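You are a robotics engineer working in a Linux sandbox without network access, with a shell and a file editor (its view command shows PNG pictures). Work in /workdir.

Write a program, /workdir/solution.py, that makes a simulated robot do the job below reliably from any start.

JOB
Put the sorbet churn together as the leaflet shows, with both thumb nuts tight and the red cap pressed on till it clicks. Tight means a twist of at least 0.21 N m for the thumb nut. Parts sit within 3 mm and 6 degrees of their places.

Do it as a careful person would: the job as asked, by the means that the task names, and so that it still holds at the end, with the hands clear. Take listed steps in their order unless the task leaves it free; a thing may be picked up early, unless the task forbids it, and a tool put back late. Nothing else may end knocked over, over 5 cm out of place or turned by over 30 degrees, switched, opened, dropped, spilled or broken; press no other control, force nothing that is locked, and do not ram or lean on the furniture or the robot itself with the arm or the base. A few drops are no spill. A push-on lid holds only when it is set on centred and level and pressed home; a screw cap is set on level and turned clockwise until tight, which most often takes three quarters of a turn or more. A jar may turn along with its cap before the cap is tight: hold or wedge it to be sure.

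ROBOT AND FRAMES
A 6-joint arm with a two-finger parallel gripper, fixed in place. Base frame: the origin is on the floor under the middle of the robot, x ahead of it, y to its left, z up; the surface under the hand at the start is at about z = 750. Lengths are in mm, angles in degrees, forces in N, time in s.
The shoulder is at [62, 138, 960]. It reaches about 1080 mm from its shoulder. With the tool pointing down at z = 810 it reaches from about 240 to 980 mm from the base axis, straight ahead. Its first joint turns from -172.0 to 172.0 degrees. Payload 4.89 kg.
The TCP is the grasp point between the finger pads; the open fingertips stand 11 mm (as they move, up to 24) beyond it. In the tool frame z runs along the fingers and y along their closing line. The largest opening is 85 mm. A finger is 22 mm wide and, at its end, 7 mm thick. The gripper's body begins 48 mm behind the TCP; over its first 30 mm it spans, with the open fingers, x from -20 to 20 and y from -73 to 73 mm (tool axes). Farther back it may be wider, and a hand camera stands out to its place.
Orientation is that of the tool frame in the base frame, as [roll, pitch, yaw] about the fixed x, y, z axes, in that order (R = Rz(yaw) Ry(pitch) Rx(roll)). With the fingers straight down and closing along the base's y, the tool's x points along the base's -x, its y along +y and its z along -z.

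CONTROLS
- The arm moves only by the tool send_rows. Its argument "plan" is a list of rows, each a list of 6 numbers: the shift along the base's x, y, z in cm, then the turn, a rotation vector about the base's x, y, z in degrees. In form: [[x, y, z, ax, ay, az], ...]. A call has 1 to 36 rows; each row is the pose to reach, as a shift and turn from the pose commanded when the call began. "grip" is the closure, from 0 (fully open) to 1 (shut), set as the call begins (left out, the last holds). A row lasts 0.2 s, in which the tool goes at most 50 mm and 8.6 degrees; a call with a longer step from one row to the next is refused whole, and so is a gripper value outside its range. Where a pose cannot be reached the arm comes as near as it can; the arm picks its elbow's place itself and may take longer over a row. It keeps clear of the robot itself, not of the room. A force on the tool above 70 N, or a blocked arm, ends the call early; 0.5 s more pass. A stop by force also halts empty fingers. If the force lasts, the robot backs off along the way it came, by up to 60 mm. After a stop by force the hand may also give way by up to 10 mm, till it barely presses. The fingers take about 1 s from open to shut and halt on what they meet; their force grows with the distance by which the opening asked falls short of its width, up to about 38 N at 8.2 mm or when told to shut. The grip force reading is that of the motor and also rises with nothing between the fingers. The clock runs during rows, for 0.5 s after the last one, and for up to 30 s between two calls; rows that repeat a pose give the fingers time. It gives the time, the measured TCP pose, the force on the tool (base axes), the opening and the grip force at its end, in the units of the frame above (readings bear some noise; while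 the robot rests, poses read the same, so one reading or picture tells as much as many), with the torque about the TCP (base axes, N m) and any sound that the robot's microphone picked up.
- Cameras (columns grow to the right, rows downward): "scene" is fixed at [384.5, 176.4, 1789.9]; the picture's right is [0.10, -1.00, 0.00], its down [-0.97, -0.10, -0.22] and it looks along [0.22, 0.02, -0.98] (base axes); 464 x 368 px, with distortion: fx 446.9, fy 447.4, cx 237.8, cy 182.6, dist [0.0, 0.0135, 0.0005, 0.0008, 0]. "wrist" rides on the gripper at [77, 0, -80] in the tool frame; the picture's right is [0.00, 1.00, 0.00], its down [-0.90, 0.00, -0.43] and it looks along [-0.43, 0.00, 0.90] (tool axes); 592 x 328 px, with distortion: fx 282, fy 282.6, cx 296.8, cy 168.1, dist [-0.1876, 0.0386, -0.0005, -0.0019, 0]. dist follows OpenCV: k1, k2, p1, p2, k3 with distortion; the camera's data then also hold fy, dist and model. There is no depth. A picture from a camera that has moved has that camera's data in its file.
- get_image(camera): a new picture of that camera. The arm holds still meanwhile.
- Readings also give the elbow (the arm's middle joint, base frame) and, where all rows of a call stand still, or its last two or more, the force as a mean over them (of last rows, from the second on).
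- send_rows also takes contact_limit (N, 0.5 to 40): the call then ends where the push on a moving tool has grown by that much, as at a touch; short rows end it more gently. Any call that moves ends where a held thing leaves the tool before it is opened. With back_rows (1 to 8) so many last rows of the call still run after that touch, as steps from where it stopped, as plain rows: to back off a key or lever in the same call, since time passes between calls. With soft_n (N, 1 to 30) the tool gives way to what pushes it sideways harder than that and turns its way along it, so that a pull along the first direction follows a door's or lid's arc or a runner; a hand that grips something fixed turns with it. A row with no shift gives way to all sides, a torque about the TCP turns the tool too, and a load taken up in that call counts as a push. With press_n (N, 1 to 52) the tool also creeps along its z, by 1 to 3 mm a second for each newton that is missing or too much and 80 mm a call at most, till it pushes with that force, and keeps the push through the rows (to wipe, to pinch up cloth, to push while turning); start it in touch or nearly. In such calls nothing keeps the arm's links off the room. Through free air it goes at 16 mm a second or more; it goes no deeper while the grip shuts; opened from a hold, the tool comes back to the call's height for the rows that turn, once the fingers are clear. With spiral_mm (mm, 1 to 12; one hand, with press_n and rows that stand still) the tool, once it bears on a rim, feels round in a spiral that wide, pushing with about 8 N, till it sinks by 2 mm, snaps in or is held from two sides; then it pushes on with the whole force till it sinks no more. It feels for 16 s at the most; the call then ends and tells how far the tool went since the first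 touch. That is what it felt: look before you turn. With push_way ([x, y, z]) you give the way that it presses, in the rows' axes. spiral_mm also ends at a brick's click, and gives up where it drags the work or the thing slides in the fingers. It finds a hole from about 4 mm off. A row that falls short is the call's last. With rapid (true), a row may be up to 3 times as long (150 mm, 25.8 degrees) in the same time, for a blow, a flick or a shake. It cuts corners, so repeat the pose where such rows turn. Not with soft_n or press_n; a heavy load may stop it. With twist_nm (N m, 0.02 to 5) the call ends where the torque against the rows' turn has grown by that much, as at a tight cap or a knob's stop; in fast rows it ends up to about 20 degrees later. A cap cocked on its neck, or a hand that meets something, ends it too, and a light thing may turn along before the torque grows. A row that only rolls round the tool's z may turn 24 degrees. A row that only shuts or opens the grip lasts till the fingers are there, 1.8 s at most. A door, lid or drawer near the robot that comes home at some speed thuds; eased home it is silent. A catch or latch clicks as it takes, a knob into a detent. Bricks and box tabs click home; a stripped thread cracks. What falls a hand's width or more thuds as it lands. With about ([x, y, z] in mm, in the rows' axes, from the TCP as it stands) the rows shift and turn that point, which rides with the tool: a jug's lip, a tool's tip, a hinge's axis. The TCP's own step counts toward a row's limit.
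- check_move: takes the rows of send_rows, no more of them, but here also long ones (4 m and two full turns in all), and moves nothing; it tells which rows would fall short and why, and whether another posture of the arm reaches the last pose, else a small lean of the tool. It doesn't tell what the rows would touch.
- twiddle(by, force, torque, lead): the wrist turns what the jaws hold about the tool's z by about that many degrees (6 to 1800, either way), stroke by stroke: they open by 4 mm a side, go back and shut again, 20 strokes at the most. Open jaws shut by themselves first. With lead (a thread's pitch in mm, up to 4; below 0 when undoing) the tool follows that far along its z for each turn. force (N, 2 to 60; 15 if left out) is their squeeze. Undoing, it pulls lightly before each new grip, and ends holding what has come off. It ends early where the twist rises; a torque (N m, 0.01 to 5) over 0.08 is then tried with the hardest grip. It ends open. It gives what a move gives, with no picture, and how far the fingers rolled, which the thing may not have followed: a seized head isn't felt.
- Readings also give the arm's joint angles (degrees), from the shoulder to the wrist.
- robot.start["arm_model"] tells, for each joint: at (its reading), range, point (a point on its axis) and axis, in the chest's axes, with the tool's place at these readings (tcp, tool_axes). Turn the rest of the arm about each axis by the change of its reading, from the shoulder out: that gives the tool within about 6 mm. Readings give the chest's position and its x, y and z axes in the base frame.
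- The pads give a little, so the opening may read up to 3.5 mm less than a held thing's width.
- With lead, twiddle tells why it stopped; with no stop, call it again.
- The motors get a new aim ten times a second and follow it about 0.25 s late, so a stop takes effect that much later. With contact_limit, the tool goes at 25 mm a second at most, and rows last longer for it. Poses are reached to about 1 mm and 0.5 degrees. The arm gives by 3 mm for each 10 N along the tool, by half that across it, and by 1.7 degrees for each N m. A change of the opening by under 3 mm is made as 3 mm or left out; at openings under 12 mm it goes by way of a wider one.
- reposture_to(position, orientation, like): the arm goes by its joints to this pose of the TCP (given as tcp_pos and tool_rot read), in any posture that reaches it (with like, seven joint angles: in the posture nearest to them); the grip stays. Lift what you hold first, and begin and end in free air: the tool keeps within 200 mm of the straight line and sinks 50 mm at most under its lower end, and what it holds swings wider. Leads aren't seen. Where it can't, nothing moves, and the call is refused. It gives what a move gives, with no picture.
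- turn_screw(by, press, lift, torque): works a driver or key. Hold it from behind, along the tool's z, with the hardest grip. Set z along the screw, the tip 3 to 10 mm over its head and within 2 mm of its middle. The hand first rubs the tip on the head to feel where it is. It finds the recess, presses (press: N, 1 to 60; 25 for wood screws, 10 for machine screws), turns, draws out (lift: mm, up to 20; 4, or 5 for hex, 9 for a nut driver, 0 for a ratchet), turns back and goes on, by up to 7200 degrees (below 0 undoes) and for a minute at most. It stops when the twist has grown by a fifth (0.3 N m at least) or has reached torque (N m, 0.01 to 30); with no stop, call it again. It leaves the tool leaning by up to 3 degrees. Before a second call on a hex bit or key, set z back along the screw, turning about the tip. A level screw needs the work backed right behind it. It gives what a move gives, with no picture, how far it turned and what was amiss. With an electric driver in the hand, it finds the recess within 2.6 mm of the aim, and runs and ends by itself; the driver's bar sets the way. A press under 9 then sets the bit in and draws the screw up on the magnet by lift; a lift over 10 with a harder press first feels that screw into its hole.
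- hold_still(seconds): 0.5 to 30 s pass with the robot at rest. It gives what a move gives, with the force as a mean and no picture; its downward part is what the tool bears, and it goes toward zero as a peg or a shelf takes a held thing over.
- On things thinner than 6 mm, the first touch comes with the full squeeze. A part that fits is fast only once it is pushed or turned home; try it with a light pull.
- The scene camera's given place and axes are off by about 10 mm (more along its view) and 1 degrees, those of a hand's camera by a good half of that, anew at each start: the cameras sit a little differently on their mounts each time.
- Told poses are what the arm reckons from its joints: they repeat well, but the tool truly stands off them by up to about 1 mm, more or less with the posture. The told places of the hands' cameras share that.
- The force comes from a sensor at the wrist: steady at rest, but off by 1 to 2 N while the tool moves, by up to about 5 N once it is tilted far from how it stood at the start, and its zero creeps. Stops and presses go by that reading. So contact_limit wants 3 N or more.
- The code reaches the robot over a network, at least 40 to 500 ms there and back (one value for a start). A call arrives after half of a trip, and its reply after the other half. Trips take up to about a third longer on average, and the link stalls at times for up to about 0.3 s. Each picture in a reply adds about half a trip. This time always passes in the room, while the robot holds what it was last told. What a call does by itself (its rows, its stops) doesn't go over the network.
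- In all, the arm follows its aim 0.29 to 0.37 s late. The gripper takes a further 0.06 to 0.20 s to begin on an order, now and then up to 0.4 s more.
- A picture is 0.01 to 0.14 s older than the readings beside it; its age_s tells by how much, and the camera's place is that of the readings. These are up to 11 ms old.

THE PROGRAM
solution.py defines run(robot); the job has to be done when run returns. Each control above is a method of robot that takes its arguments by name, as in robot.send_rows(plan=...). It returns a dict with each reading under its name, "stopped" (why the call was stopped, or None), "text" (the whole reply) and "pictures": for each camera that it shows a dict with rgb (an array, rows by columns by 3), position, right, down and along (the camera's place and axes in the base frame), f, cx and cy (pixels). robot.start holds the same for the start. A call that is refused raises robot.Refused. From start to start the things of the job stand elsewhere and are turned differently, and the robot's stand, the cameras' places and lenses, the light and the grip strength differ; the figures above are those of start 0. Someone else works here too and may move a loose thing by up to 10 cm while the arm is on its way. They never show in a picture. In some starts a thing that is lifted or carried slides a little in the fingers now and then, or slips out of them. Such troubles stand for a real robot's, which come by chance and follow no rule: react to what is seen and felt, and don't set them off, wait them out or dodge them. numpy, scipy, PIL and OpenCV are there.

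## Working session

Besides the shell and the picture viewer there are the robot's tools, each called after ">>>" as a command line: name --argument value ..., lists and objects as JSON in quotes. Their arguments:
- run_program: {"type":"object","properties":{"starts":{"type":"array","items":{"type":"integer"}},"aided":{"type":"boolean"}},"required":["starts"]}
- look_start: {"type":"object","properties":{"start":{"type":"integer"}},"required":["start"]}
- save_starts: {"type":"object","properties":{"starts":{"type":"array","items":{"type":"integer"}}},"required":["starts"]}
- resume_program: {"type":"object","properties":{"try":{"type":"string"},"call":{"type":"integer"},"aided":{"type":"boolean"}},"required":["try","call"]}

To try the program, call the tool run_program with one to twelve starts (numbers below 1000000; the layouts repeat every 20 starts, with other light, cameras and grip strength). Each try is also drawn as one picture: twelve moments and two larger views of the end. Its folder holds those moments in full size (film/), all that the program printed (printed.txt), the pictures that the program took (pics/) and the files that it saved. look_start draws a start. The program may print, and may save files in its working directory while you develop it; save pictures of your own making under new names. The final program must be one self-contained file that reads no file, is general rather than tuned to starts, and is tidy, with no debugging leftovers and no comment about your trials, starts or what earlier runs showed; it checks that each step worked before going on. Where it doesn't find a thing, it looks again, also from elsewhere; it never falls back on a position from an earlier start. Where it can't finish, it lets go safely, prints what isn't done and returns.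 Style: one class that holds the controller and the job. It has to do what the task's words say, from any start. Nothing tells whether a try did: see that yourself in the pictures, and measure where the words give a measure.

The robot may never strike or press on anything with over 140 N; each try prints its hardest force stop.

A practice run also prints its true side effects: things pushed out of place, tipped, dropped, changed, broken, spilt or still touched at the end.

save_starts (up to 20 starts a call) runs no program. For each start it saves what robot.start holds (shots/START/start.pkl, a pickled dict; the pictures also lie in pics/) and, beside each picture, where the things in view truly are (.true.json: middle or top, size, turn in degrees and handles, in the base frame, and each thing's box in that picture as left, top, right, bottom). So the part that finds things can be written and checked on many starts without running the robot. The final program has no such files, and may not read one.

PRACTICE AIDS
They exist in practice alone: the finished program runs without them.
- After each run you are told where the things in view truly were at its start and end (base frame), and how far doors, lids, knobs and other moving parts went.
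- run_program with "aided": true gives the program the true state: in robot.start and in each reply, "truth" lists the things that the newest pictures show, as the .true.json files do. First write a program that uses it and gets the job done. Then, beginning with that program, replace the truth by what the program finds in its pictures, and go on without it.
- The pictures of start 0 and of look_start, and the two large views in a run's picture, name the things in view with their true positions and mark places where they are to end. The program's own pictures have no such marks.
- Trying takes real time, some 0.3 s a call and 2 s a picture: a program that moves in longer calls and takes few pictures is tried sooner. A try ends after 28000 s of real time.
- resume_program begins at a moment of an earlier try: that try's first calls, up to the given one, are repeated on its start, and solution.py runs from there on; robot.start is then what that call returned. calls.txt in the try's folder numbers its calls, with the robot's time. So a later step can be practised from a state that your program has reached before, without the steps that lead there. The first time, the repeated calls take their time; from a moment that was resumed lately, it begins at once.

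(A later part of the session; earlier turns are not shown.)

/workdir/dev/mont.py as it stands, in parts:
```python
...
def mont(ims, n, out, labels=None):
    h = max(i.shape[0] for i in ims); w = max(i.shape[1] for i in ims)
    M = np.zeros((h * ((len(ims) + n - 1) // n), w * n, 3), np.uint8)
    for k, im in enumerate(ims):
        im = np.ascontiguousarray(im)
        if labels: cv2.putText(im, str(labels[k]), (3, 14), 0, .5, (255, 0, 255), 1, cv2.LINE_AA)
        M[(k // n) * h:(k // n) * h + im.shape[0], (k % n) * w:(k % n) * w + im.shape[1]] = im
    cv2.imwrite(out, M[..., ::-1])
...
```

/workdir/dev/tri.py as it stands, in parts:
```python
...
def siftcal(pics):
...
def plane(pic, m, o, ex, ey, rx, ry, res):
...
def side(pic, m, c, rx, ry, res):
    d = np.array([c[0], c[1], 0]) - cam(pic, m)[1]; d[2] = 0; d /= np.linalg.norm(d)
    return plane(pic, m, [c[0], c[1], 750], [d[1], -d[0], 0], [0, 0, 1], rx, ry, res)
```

View /workdir/pics/a.png

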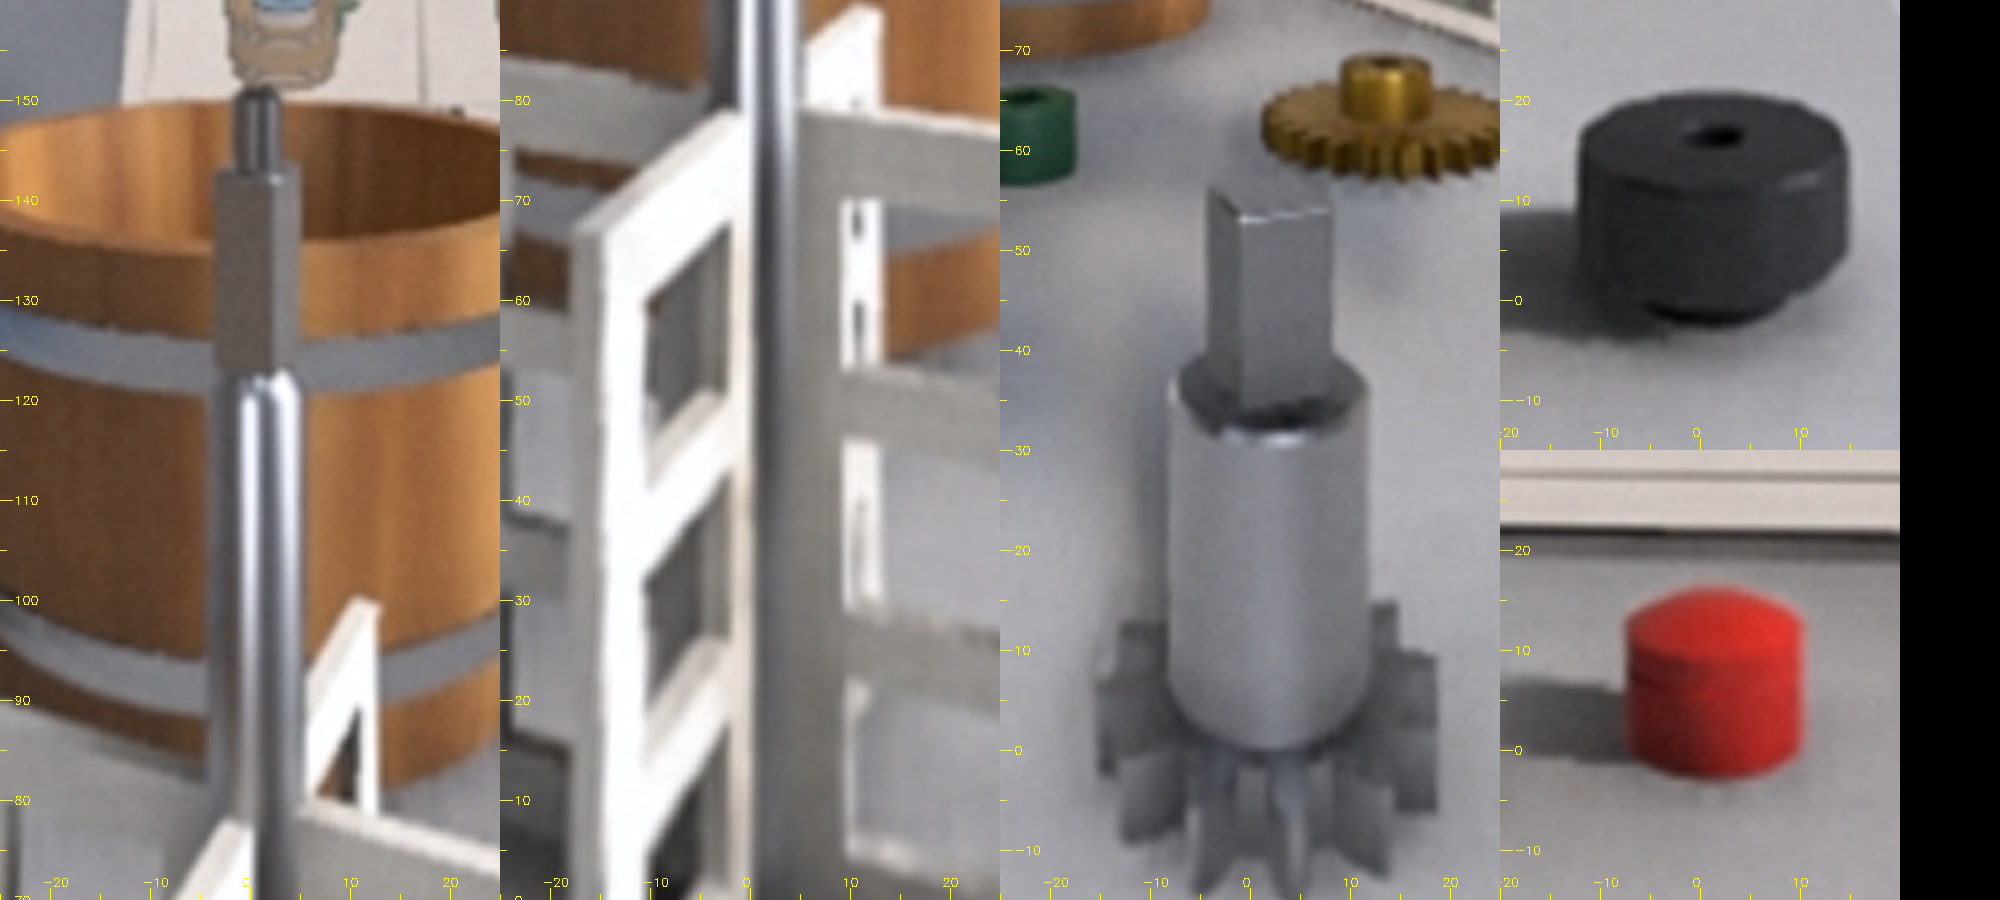

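```bash
cd /workdir; cat > dev/kin.py <<'EOF'
def turn(axis, degrees):
    """The pose of a turn about the x, y or z axis."""
    pose = np.eye(4)
    i, j = {"x": (1, 2), "y": (2, 0), "z": (0, 1)}[axis]
    c, s = np.cos(np.radians(degrees)), np.sin(np.radians(degrees))
    pose[i, i], pose[i, j], pose[j, i], pose[j, j] = c, -s, s, c
    return pose


def shift(x=0.0, y=0.0, z=0.0):
    pose = np.eye(4)
    pose[:3, 3] = x, y, z
    return pose


def nudge(six):
    """The pose of a shift (mm) and a rotation vector (degrees)."""
    pose = shift(*six[:3])
    pose[:3, :3] = Rotation.from_rotvec(six[3:], degrees=True).as_matrix()
    return pose


def between(start, end):
    """The shift and rotation vector, in the base's axes, that lead from one pose to another."""
    spin = Rotation.from_matrix(end[:3, :3] @ start[:3, :3].T).as_rotvec(degrees=True)
    return np.r_[end[:3, 3] - start[:3, 3], spin]


def moved(pose, six):
    """A pose after a shift and a turn about its own origin, both in the base's axes."""
    result = shift(*(pose[:3, 3] + six[:3]))
    result[:3, :3] = nudge(six)[:3, :3] @ pose[:3, :3]
    return result


def apply(pose, points):
    return np.asarray(points, float) @ pose[:3, :3].T + pose[:3, 3]


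def yaw_of(pose):
    return np.degrees(np.arctan2(pose[1, 0], pose[0, 0]))


def wrap(degrees, period=360.0):
    return (degrees + period / 2) % period - period / 2


DOWN = turn("y", 180)
ROOT = shift(60, 0, 960)
UPPER_ARM, FOREARM, WRIST, SIDE, HAND = 425.0, 392.0, 100.0, 134.0, 242.1
JOINT_RANGE = np.array([[-160, 160], [-60, 105], [16, 150], [-55, 260], [15, 165], [-168, 168]])


def links(joints):
    """The frames of shoulder, elbow, first wrist joint, second wrist joint and tool."""
    shoulder = ROOT @ turn("z", joints[0]) @ turn("y", joints[1])
    elbow = shoulder @ shift(z=UPPER_ARM) @ turn("y", joints[2])
    pitch = elbow @ shift(z=FOREARM) @ turn("y", -joints[3])
    roll = pitch @ shift(WRIST, SIDE) @ turn("x", 90 - joints[4])
    return shoulder, elbow, pitch, roll, roll @ shift(z=-HAND) @ turn("z", -joints[5]) @ DOWN


def joints_for(tool):
    """The joint angles of the elbow-up posture for a tool pose, or None out of reach."""
    x, y, z = apply(tool, (0, 0, -HAND)) - ROOT[:3, 3]
    radius = np.hypot(x, y)
    if radius < 2 * SIDE:
        return None
    pan = np.degrees(np.arctan2(y, x) - np.arcsin(SIDE / radius))
    m = turn("z", -pan) @ tool @ DOWN
    pitch, roll, spin = np.arctan2(m[0, 2], m[2, 2]), np.arcsin(-m[1, 2]), np.arctan2(m[1, 0], m[1, 1])
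    out, up = np.sqrt(radius ** 2 - SIDE ** 2) - WRIST * np.cos(pitch), z + WRIST * np.sin(pitch)
    cosine = (out ** 2 + up ** 2 - UPPER_ARM ** 2 - FOREARM ** 2) / (2 * UPPER_ARM * FOREARM)
    if abs(cosine) > 1:
        return None
    bend = np.arccos(cosine)
    lean = np.arctan2(out, up) - np.arctan2(FOREARM * np.sin(bend), UPPER_ARM + FOREARM * cosine)
    joints = np.r_[pan, np.degrees([lean, bend, lean + bend - pitch, np.pi / 2 - roll, -spin])]
    return joints if np.all((joints > JOINT_RANGE[:, 0]) & (joints < JOINT_RANGE[:, 1])) else None
EOF
cat > dev/head.py <<'EOF'
import numpy as np, cv2, pickle
from types import SimpleNamespace
from scipy.spatial.transform import Rotation
EOF
cat > dev/arm2.py <<'EOF'
class Arm:
    def __init__(s, robot):
        s.r = robot; s.last = robot.start; s.log = []; s.sync()
    def measured(s):
        T = shift(*s.last['tcp_pos']); T[:3, :3] = Rotation.from_euler('xyz', s.last['tool_rot'], degrees=True).as_matrix(); return T
    def sync(s): s.aim = s.measured()
    def send(s, poses, **kw):
        for i in range(0, len(poses), 20 if len(poses) > 36 else 36):
            ch = poses[i:i + (20 if len(poses) > 36 else 36)]
            s.last = s.r.send_rows(plan=[[float(x) for x in between(s.aim, p) * [.1, .1, .1, 1, 1, 1]] for p in ch], **kw)
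            if s.last['stopped']:
                print('stopped:', s.last['stopped']); s.sync(); return s.last
            s.aim = ch[-1]
        return s.last
    def line(s, T, step=35, astep=8, hold=0, **kw):
        d = between(s.aim, T); n = max(1, int(np.ceil(max(np.linalg.norm(d[:3]) / step, np.linalg.norm(d[3:]) / astep))))
        return s.send([moved(s.aim, d * (i + 1) / n) for i in range(n)] + [T] * hold, **kw)
    def joint(s, T, **kw):
        a, b = joints_for(s.aim), joints_for(T)
        assert b is not None, 'unreachable'
        n = 1
        while True:
            P = [s.aim] + [links(a + (b - a) * (i + 1) / n)[-1] for i in range(n)]
            D = np.array([between(p, q) for p, q in zip(P, P[1:])])
            if np.linalg.norm(D[:, :3], axis=1).max() < 42 and np.linalg.norm(D[:, 3:], axis=1).max() < 8.2: break
            n += 1
        return s.send(P[1:], **kw)
    def over(s, T, z=1000):
        A = s.aim.copy(); B = T.copy()
        if A[2, 3] < z: A[2, 3] = z; s.line(A)
        B[2, 3] = max(z, B[2, 3]); s.joint(B)
        return s.line(T, hold=1)
    def snap(s, tag='', cam='wrist'):
        r = s.r.get_image(camera=cam); s.log.append((tag, dict(r))); return r
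    def save(s, name='log.pkl'): pickle.dump(s.log, open(name, 'wb'))
def campose(tgt, yaw, tilt, d):
    R = turn('z', yaw) @ turn('y', 25.3 - tilt) @ DOWN
    return shift(*tgt) @ R @ shift(*(-np.array([77, 0, -80.]) - d * np.array([-.4273, 0, .904])))
EOF
cat dev/head.py dev/kin.py dev/arm2.py > solution.py; cat >> solution.py <<'EOF'
def run(robot):
    a = Arm(robot)
    print(joints_for(a.aim), robot.start['joint angles'])
    T = {t['name']: t for t in robot.start['truth']}
    c = lambda n, z: [T[n]['centre'][0], T[n]['centre'][1], z]
    def view(name, tgt, views):
        for k, v in enumerate(views):
            P = campose(tgt, *v)
            r = a.over(P); e0 = between(P, a.measured())
            a.snap(f'{name}_{k}')
            a.line(moved(a.aim, -e0), hold=1); e1 = between(P, a.measured())
            print(name, k, e0.round(2), e1.round(2), joints_for(a.measured()).round(1), r['joint angles'])
    view('pail', c('churn pail', 860), [(0, 0, 170), (0, 15, 170), (80, 25, 200), (0, 50, 200), (-80, 25, 200)])
    view('can', c('churn canister', 850), [(20, 0, 135), (20, 20, 135), (20, 50, 150)])
    view('bridge', c('gear bridge', 765), [(0, 0, 200), (0, 62, 170), (90, 55, 220)])
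    view('lid', c('canister lid', 762), [(0, 65, 150)])
    for k, sp in enumerate((0, 90)):
        a.over(shift(560, 200, 1150) @ DOWN)
        a.joint(shift(620, 200, 1400) @ turn('y', -85) @ turn('z', sp) @ DOWN); a.snap(f'grip{k}', 'scene')
        a.line(a.aim, hold=5, grip=0.75); a.snap(f'grip{k}c', 'scene'); print(a.last['text'])
        a.line(a.aim, hold=5, grip=0)
    a.over(shift(450, 200, 1150) @ DOWN)
    for g in (0.1, 0.3, 0.5, 0.7, 0.8, 0.9, 1):
        r = a.line(a.aim, hold=3, grip=g); print(g, r['grip_width'], r['grip_force']); a.snap(f'open{g}')
    a.save()
EOF
```

```text
(no output)
```

>>> run_program --starts '[12]' --aided true

```text
start 12: the program crashed; ended at 62 s after 49 calls; force stops 0; side effects: none; picture: runs/004_start12/film.png
truly, at the start (base frame, mm): churn pail middle [648.0, 136.0, 828.0], turned -5.0 degrees; churn canister middle [672.0, 281.0, 800.0], turned 90.0 degrees; churn dasher middle [809.0, 379.0, 825.0], turned -172.0 degrees; canister lid middle [544.0, 366.0, 762.0], turned -144.0 degrees; gear bridge middle [486.0, 184.0, 773.0], turned -87.0 degrees; large gear middle [493.0, -109.0, 760.0], turned 98.0 degrees; small gear middle [668.0, -142.0, 778.0], turned -173.0 degrees; churn crank middle [773.0, -11.0, 772.0], turned 80.0 degrees; thumb nut middle [603.0, -90.0, 758.0], turned 72.0 degrees; thumb nut middle [528.0, -9.0, 758.0], turned 134.0 degrees; shaft cap middle [718.0, -27.0, 757.0], turned 19.0 degrees
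truly, at the end (base frame, mm): churn pail middle [647.0, 134.0, 828.0], turned -3.0 degrees; churn canister middle [672.0, 281.0, 800.0], turned 90.0 degrees; churn dasher middle [809.0, 379.0, 825.0], turned -172.0 degrees; canister lid middle [544.0, 366.0, 762.0], turned -144.0 degrees; gear bridge middle [486.0, 184.0, 773.0], turned -87.0 degrees; large gear middle [493.0, -109.0, 760.0], turned 98.0 degrees; small gear middle [668.0, -142.0, 778.0], turned -173.0 degrees; churn crank middle [773.0, -11.0, 772.0], turned 80.0 degrees; thumb nut middle [603.0, -90.0, 758.0], turned 72.0 degrees; thumb nut middle [528.0, -9.0, 758.0], turned 134.0 degrees; shaft cap middle [718.0, -27.0, 757.0], turned 19.0 degrees
[-35.42453372  -3.79810399 103.81874392 100.10212793  89.942037
 -35.4244925 ] [-35.4, -3.8, 0.0, 103.8, 100.1, 90.0, -35.3]
pail 0 [ 0.47  0.3  -0.15  0.    0.1  -0.1 ] [-0.33  0.5  -0.05  0.    0.1  -0.1 ] [ 0.2 37.8 68.4 80.8 89.9  0.3] [0.1, 37.9, 0.0, 68.2, 80.8, 89.9, 0.2]
pail 1 [ 0.54  0.1  -0.21  0.    0.2  -0.2 ] [-0.46  0.2   0.29 -0.1  -0.4   0.32] [  0.3  26.3  86.8 103.1  90.1  -0. ] [0.2, 26.7, 0.0, 86.1, 102.3, 89.9, 0.3]
pail 2 [ 0.58  0.31 -0.04  0.12  0.08 -0.3 ] [ 0.08 -0.59 -0.14  0.12  0.08  0.2 ] [ -0.6  17.7  96.7 114.3  90.2 -80.8] [-0.5, 17.7, 0.0, 96.7, 114.3, 90.2, -80.2]
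pail 3 [ 0.41  0.6  -0.34 -0.18 -0.1   0.02] [ 0.11 -0.3  -0.14 -0.18 -0.    0.02] [  0.3   6.8 124.  155.5  90.3   0.2] [0.4, 6.8, 0.0, 124.0, 155.5, 90.3, 0.3]
pail 4 [-0.22 -0.01 -0.04 -0.15  0.28 -0.1 ] [-0.42 -0.11 -0.04  0.27 -0.36 -0.1 ] [  0.7  17.8  96.7 114.8  89.4  80.8] [0.9, 18.2, 0.0, 96.0, 113.8, 89.8, 81.0]
can 0 [ 0.21 -0.12  0.05  0.03 -0.09  0.  ] [ 0.11 -0.22  0.25  0.03 -0.09  0.  ] [14.3 50.5 52.6 78.  92.4 -5.1] [14.4, 50.6, 0.0, 52.5, 77.9, 92.4, -5.1]
can 1 [ 0.18  0.19 -0.18 -0.03  0.09  0.  ] [ 0.28  0.19 -0.08 -0.03  0.09  0.  ] [ 13.6  36.2  78.4 109.2  90.6  -6.3] [13.7, 36.2, 0.0, 78.3, 109.1, 90.6, -6.3]
can 2 [ 0.32  0.34 -0.51 -0.2   0.03 -0.18] [ 0.12  0.24  0.79  0.24 -0.13  0.28] [ 11.7  23.  109.9 157.5  86.2  -7.8] [11.9, 23.2, 0.0, 109.6, 157.2, 86.9, -7.2]
bridge 0 [-0.43  0.8   3.85 -1.01 -1.19 -0.54] [-1.73  0.4  -3.95  0.36  0.5   0.13] [  4.9  23.9 102.3 100.5  87.6   4.2] [5.4, 22.8, 0.0, 102.6, 101.2, 88.4, 5.9]
Traceback (most recent call last):
  File "solution.py", line 135, in run
    view('bridge', c('gear bridge', 765), [(0, 0, 200), (0, 62, 170), (90, 55, 220)])
    ~~~~^^^^^^^^^^^^^^^^^^^^^^^^^^^^^^^^^^^^^^^^^^^^^^^^^^^^^^^^^^^^^^^^^^^^^^^^^^^^^
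  File "solution.py", line 132, in view
    print(name, k, e0.round(2), e1.round(2), joints_for(a.measured()).round(1), r['joint angles'])
                                             ^^^^^^^^^^^^^^^^^^^^^^^^^^^^^^
AttributeError: 'NoneType' object has no attribute 'round'
```

```bash
cd /workdir; cat dev/head.py dev/kin.py dev/arm2.py > solution.py; cat >> solution.py <<'EOF'
def run(robot):
    a = Arm(robot)
    try: go(a, robot)
    finally: a.save()
def go(a, robot):
    T = {t['name']: t for t in robot.start['truth']}
    c = lambda n, z: [T[n]['centre'][0], T[n]['centre'][1], z]
    def view(name, tgt, views):
        for k, v in enumerate(views):
            P = campose(tgt, *v)
            r = a.over(P); a.snap(f'{name}_{k}')
    view('bridge', c('gear bridge', 765), [(0, 0, 200), (0, 72, 220), (70, 68, 240), (0, 30, 200)])
    view('lid', c('canister lid', 762), [(0, 74, 230), (0, 30, 150)])
    for k, sp in enumerate((0, 90)):
        a.over(shift(560, 150, 1150) @ DOWN)
        a.joint(shift(680, 150, 1400) @ turn('y', -85) @ turn('z', sp) @ DOWN); a.snap(f'grip{k}', 'scene')
        a.line(a.aim, hold=5, grip=0.75); a.snap(f'grip{k}c', 'scene')
        a.line(a.aim, hold=5, grip=0)
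        a.joint(shift(560, 150, 1150) @ DOWN)
    a.over(shift(700, 500, 1000) @ DOWN)
    for g in (0.1, 0.3, 0.5, 0.7, 0.8, 0.9, 1):
        r = a.line(a.aim, hold=3, grip=g); print(g, r['grip_width'], r['grip_force']); a.snap(f'open{g}')
EOF
cat >> dev/tri.py <<'EOF'
def loadpics(d, cam='wrist'):
    import glob, json
    out = []
    for f in sorted(glob.glob(f'{d}/pics/*_{cam}.png')):
        p = {k: (np.array(v) if isinstance(v, list) else v) for k, v in json.load(open(f[:-3] + 'json')).items()}
        p['rgb'] = cv2.imread(f)[..., ::-1].copy(); out.append(p)
    return out
EOF
python3 -c "
import sys; sys.path.insert(0,'dev')
from tri import *; from mont import *
P=loadpics('runs/004_start12')
m=siftcal(P); np.save('dev/m12.npy',m)
mont([up(P[i]['rgb'][::-1,::-1][:,106:486],1.6) for i in (1,2,4,6,7,8)],3,'pics/a.png')
"
```

```text
mount [-1.24 -0.74 -0.17  0.08 -0.58  0.39] 1676 532 19.7487711028326 19.923549081456486
```

>>> run_program --starts '[7]' --aided true

```text
start 7: the program ran to its end; ended at 97 s after 56 calls; force stops 0; side effects: none; picture: runs/005_start7/film.png
truly, at the start (base frame, mm): churn pail middle [815.0, 281.0, 828.0], turned -90.0 degrees; churn canister middle [968.0, 491.0, 800.0], turned -22.0 degrees; churn dasher middle [646.0, 280.0, 825.0], turned 158.0 degrees; canister lid middle [765.0, 472.0, 762.0], turned -13.0 degrees; gear bridge middle [625.0, -37.0, 773.0], turned 86.0 degrees; large gear middle [849.0, 103.0, 760.0], turned 92.0 degrees; small gear middle [727.0, -50.0, 778.0], turned 83.0 degrees; churn crank middle [735.0, 124.0, 772.0], turned -172.0 degrees; thumb nut middle [708.0, 43.0, 758.0], turned -72.0 degrees; thumb nut middle [728.0, -133.0, 758.0], turned -179.0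 degrees; shaft cap middle [864.0, -16.0, 757.0], turned -57.0 degrees
truly, at the end (base frame, mm): churn pail middle [815.0, 281.0, 828.0], turned -90.0 degrees; churn canister middle [968.0, 491.0, 800.0], turned -22.0 degrees; churn dasher middle [646.0, 280.0, 825.0], turned 158.0 degrees; canister lid middle [765.0, 472.0, 762.0], turned -13.0 degrees; gear bridge middle [625.0, -37.0, 773.0], turned 86.0 degrees; large gear middle [849.0, 103.0, 760.0], turned 92.0 degrees; small gear middle [727.0, -50.0, 778.0], turned 83.0 degrees; churn crank middle [735.0, 124.0, 772.0], turned -172.0 degrees; thumb nut middle [708.0, 43.0, 758.0], turned -72.0 degrees; thumb nut middle [728.0, -133.0, 758.0], turned -179.0 degrees; shaft cap middle [864.0, -16.0, 757.0], turned -57.0 degrees
0.1 76.4 0.0
0.3 59.2 0.2
0.5 42.4 0.1
0.7 25.2 0.1
0.8 17.2 0.0
0.9 8.8 0.1
1 0.0 30.4
```

View /workdir/pics/a.png

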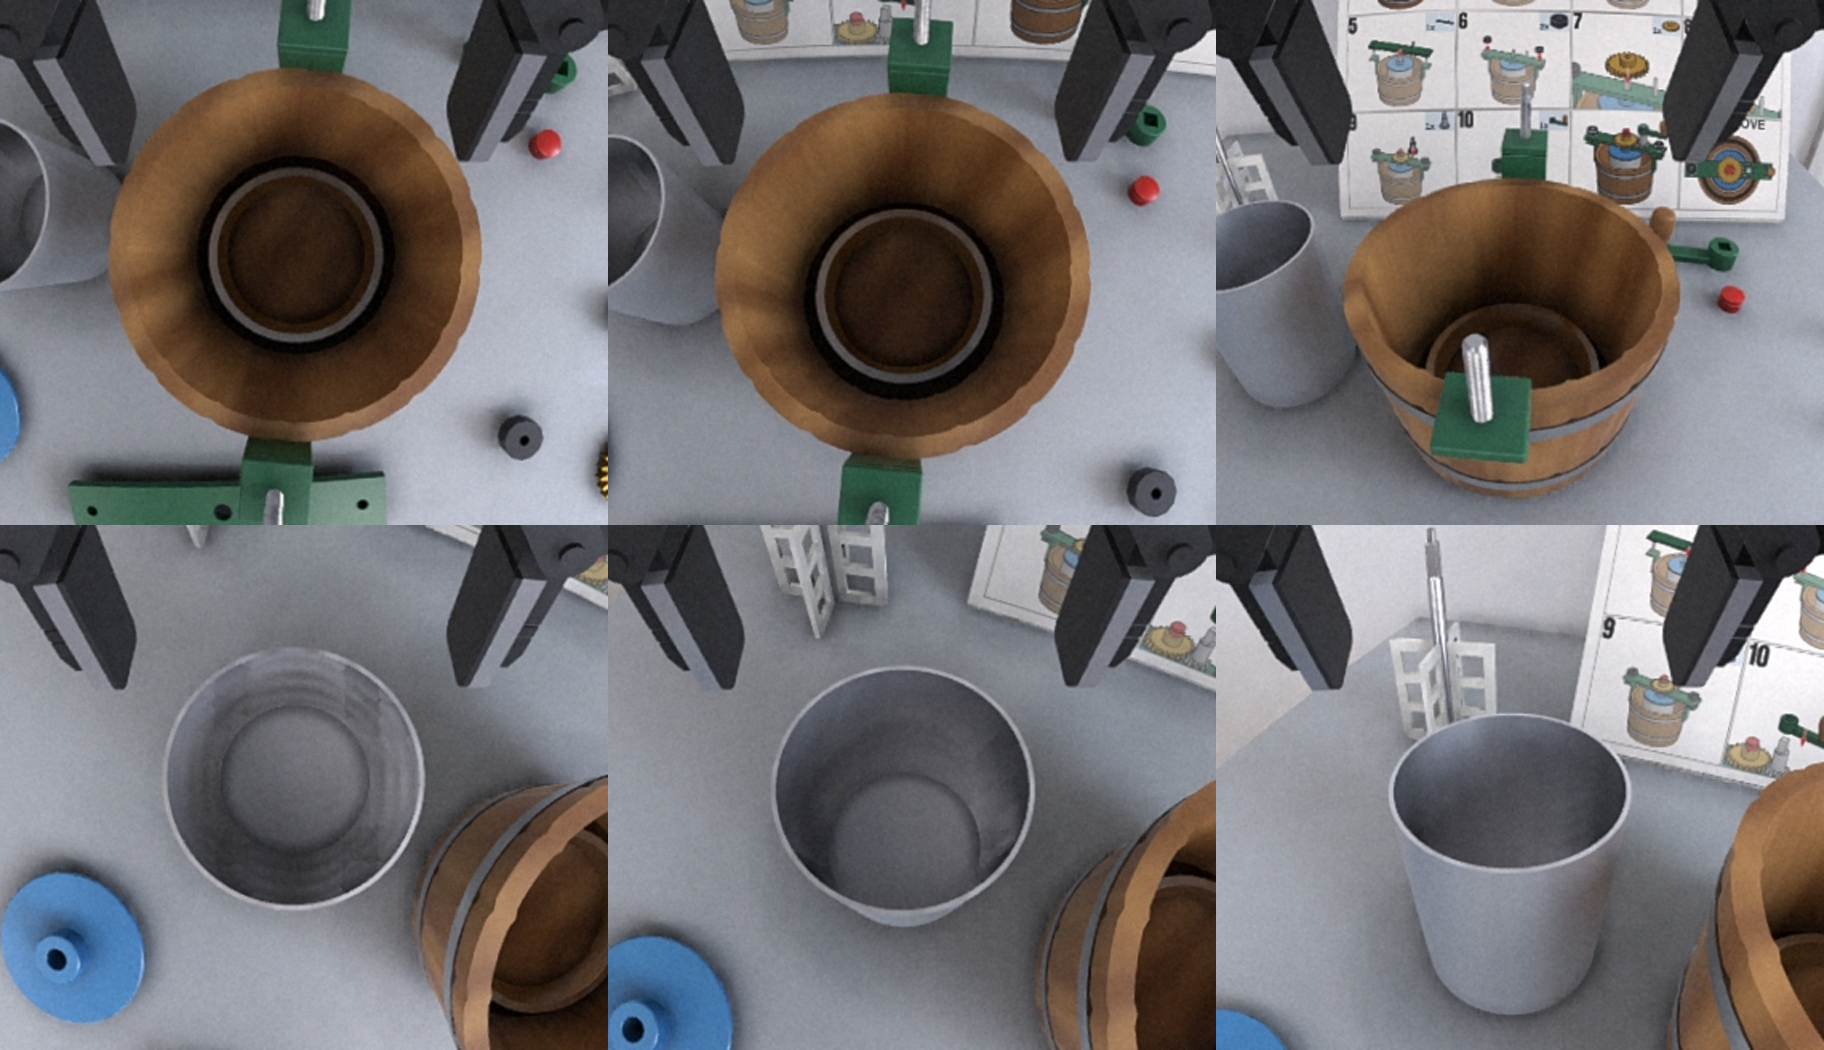

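```bash
cd /workdir; python3 -c "
import sys; sys.path.insert(0,'dev')
from tri import *; from mont import *
L=dict(pickle.load(open('runs/005_start7/log.pkl','rb')))
L0=dict(pickle.load(open('runs/003_start7/log.pkl','rb')))
m=np.load('dev/m7.npy'); W=lambda L,k:L[k]['pictures']['wrist']
u=np.array([np.cos(np.radians(86)),np.sin(np.radians(86)),0]); v=np.array([-u[1],u[0],0]); c=np.array([625,-37,750.])
a=plane(W(L,'bridge_1'),m,c+18*v,u,[0,0,1],(-110,110),(-8,58),.15)
b=plane(W(L,'bridge_0'),m,c+[0,0,18],u,v,(-110,110),(-25,25),.15)
d=plane(W(L0,'dasher_2'),m,[815,281,750],[0,-1,0],[0,0,1],(-110,110),(70,165),.15)
e=side(W(L,'lid_0'),m,(765,472),(-50,50),(-20,40),.15)
f=plane(W(L,'bridge_2'),m,c-103*u,v,[0,0,1],(-50,50),(-20,40),.15)
e=np.hstack([e,f]); e=np.pad(e,((0,0),(0,a.shape[1]-e.shape[1]),(0,0)))
cv2.imwrite('pics/a.png',np.vstack([a,b,d,e])[...,::-1])
ims=[]
for k in ('grip0','grip0c','grip1','grip1c'):
    r=L[k]; R=Rot.from_euler('xyz',r['tool_rot'],degrees=True).as_matrix()
    ims.append(plane(r['pictures']['scene'],np.zeros(6),r['tcp_pos'],R[:,2],R[:,1] if k[4]=='0' else R[:,0],(-220,40),(-100,130),.45))
mont(ims,2,'pics/b.png')
"
```

```text
Traceback (most recent call last):
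  File "<string>", line 17, in <module>
    r=L[k]; R=Rot.from_euler('xyz',r['tool_rot'],degrees=True).as_matrix()
                                   ~^^^^^^^^^^^^
KeyError: 'tool_rot'
```

View /workdir/pics/a.png

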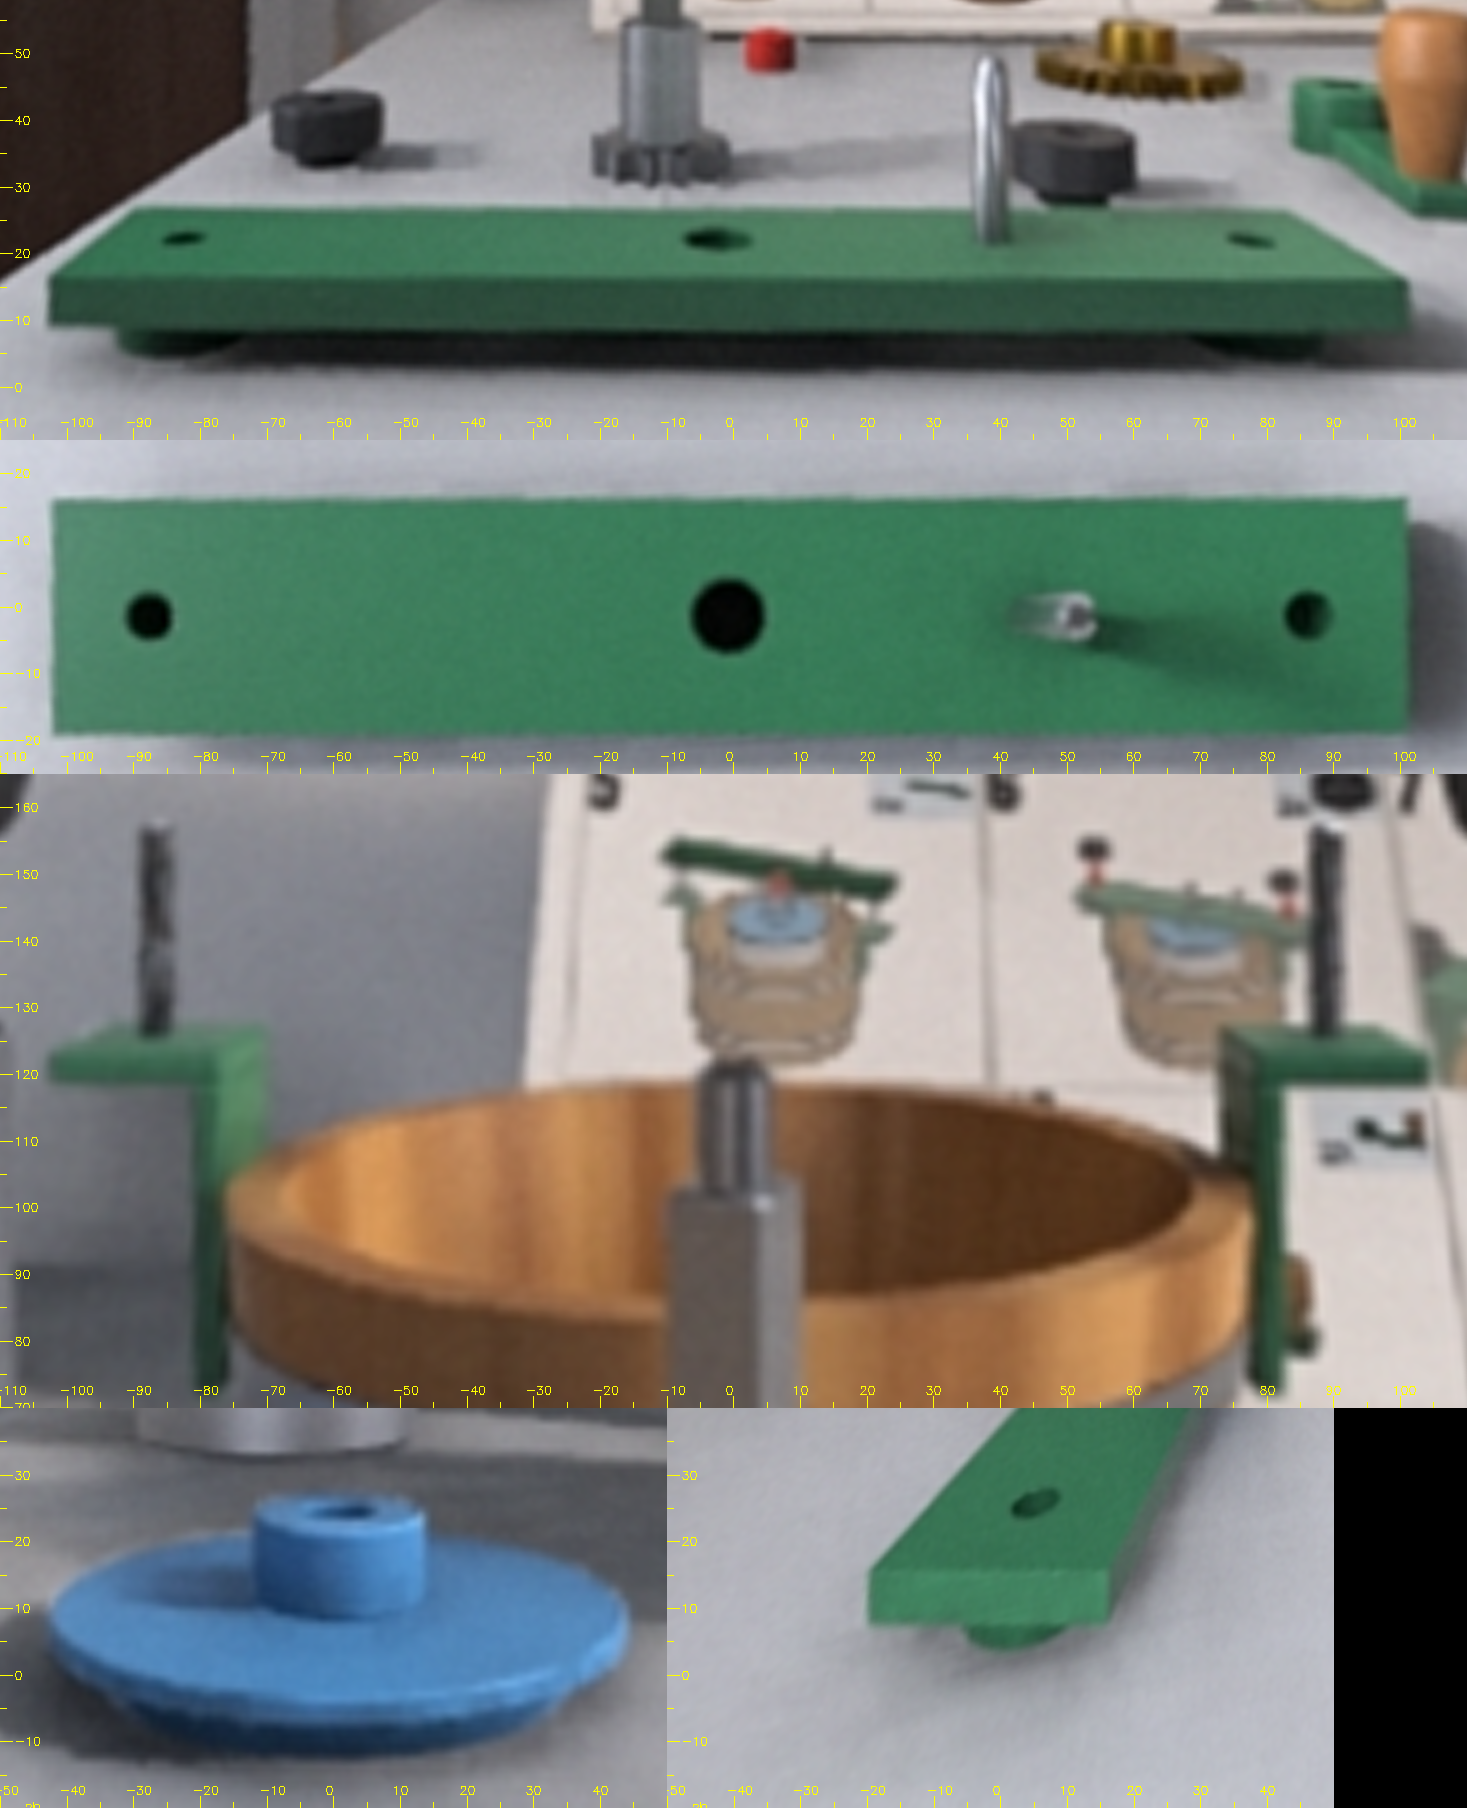

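View /workdir/pics/b.png

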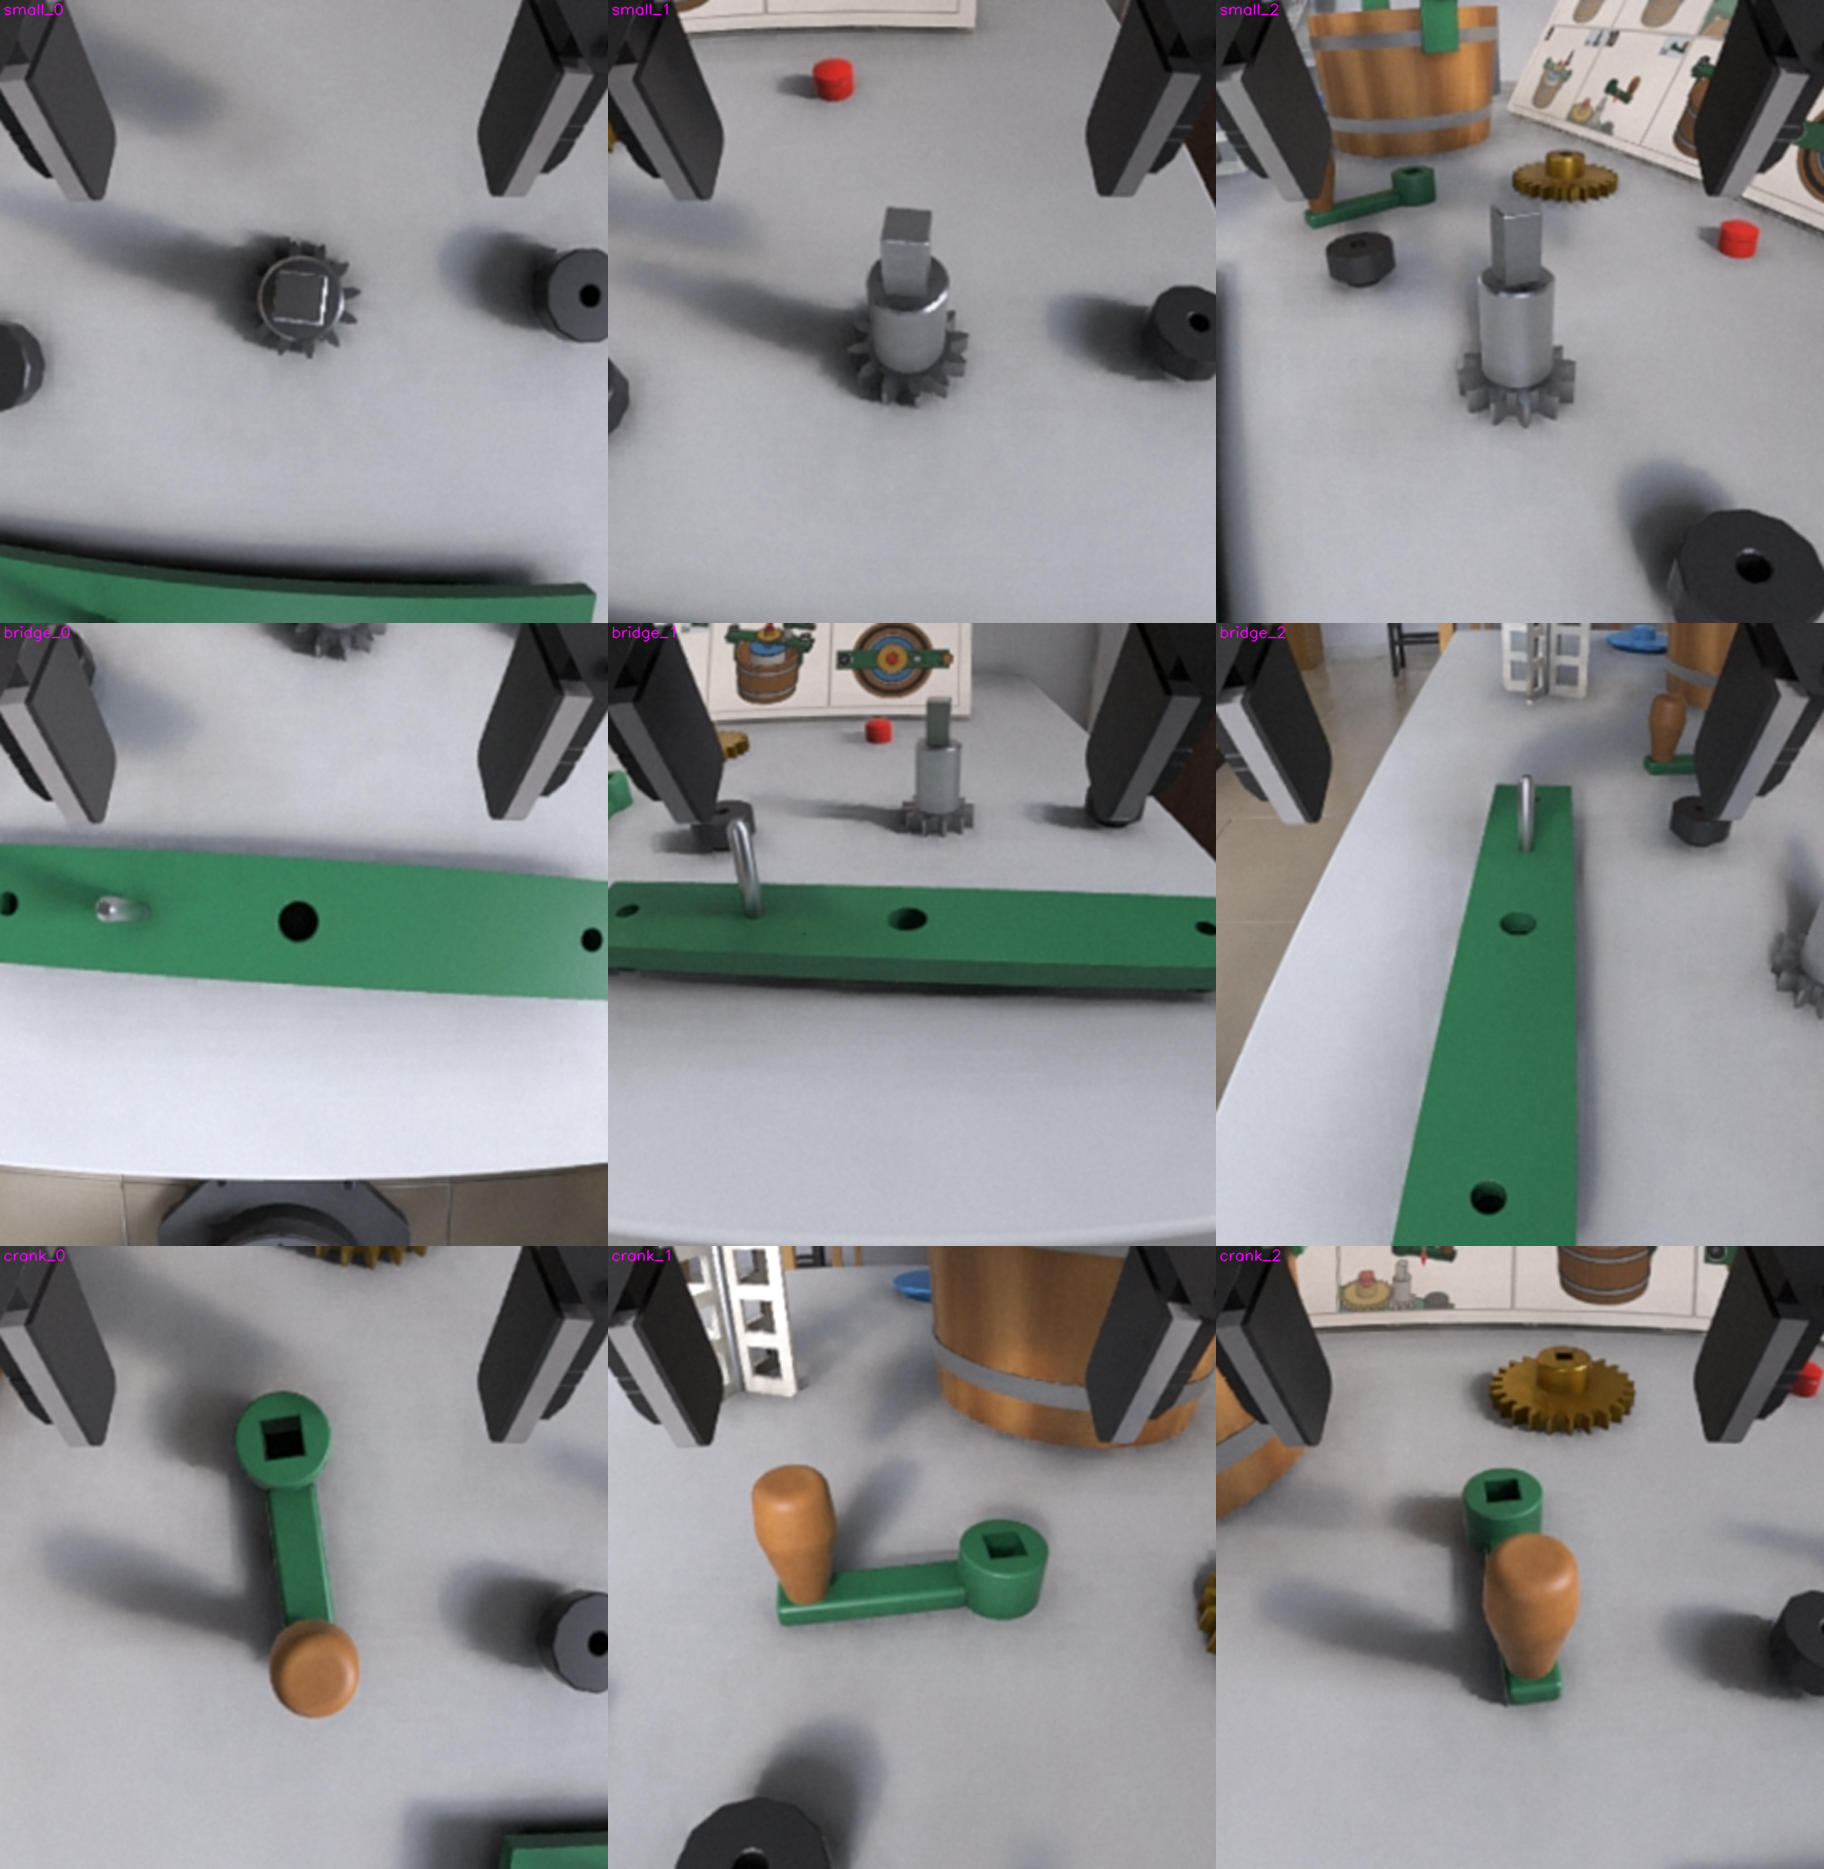

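```bash
cd /workdir; cat dev/head.py dev/kin.py > dev/k.py; python3 -c "
import sys; sys.path.insert(0,'dev')
from tri import *; from mont import *; from k import *
L=dict(pickle.load(open('runs/005_start7/log.pkl','rb')))
print(L['grip0'].keys())
ims=[]
for k in ('grip0','grip0c','grip1'):
    T=shift(680, 150, 1400) @ turn('y', -85) @ turn('z', 90*int(k[4])) @ DOWN; R=T[:3,:3]
    ims.append(plane(L[k]['pictures']['scene'],np.zeros(6),T[:3,3],R[:,2],R[:,1] if k[4]=='0' else R[:,0],(-220,40),(-100,130),.5))
L0=dict(pickle.load(open('runs/003_start7/log.pkl','rb')))
m=np.load('dev/m7.npy'); W=lambda L,k:L[k]['pictures']['wrist']
def top(pic,c,z,yaw,r,m=m,ry=None):
    u=np.array([np.cos(np.radians(yaw)),np.sin(np.radians(yaw)),0]); v=np.array([-u[1],u[0],0])
    return plane(pic,m,[c[0],c[1],750+z],u,v,(-r,r),(-r,r),2*r/520)
ims.append(top(W(L0,'large_0'),(849,103),8,92,36))
ims.append(top(W(L0,'small_0'),(727,-50),8,83,20))
ims.append(top(W(L0,'crank_0'),(735,124),16,-172,45))
P=loadpics('runs/004_start12')
ims.append(top(P[1],(648,136),20,-5,60,np.load('dev/m12.npy')))
ims.append(top(W(L0,'large_0'),(849,103),20,92,16))
ims.append(top(W(L0,'dasher_0'),(646,280),78,158,40))
mont(ims,3,'pics/b.png')
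"
```

```text
dict_keys(['stopped', 'text', 'taken', 'truth', 'pictures'])
```

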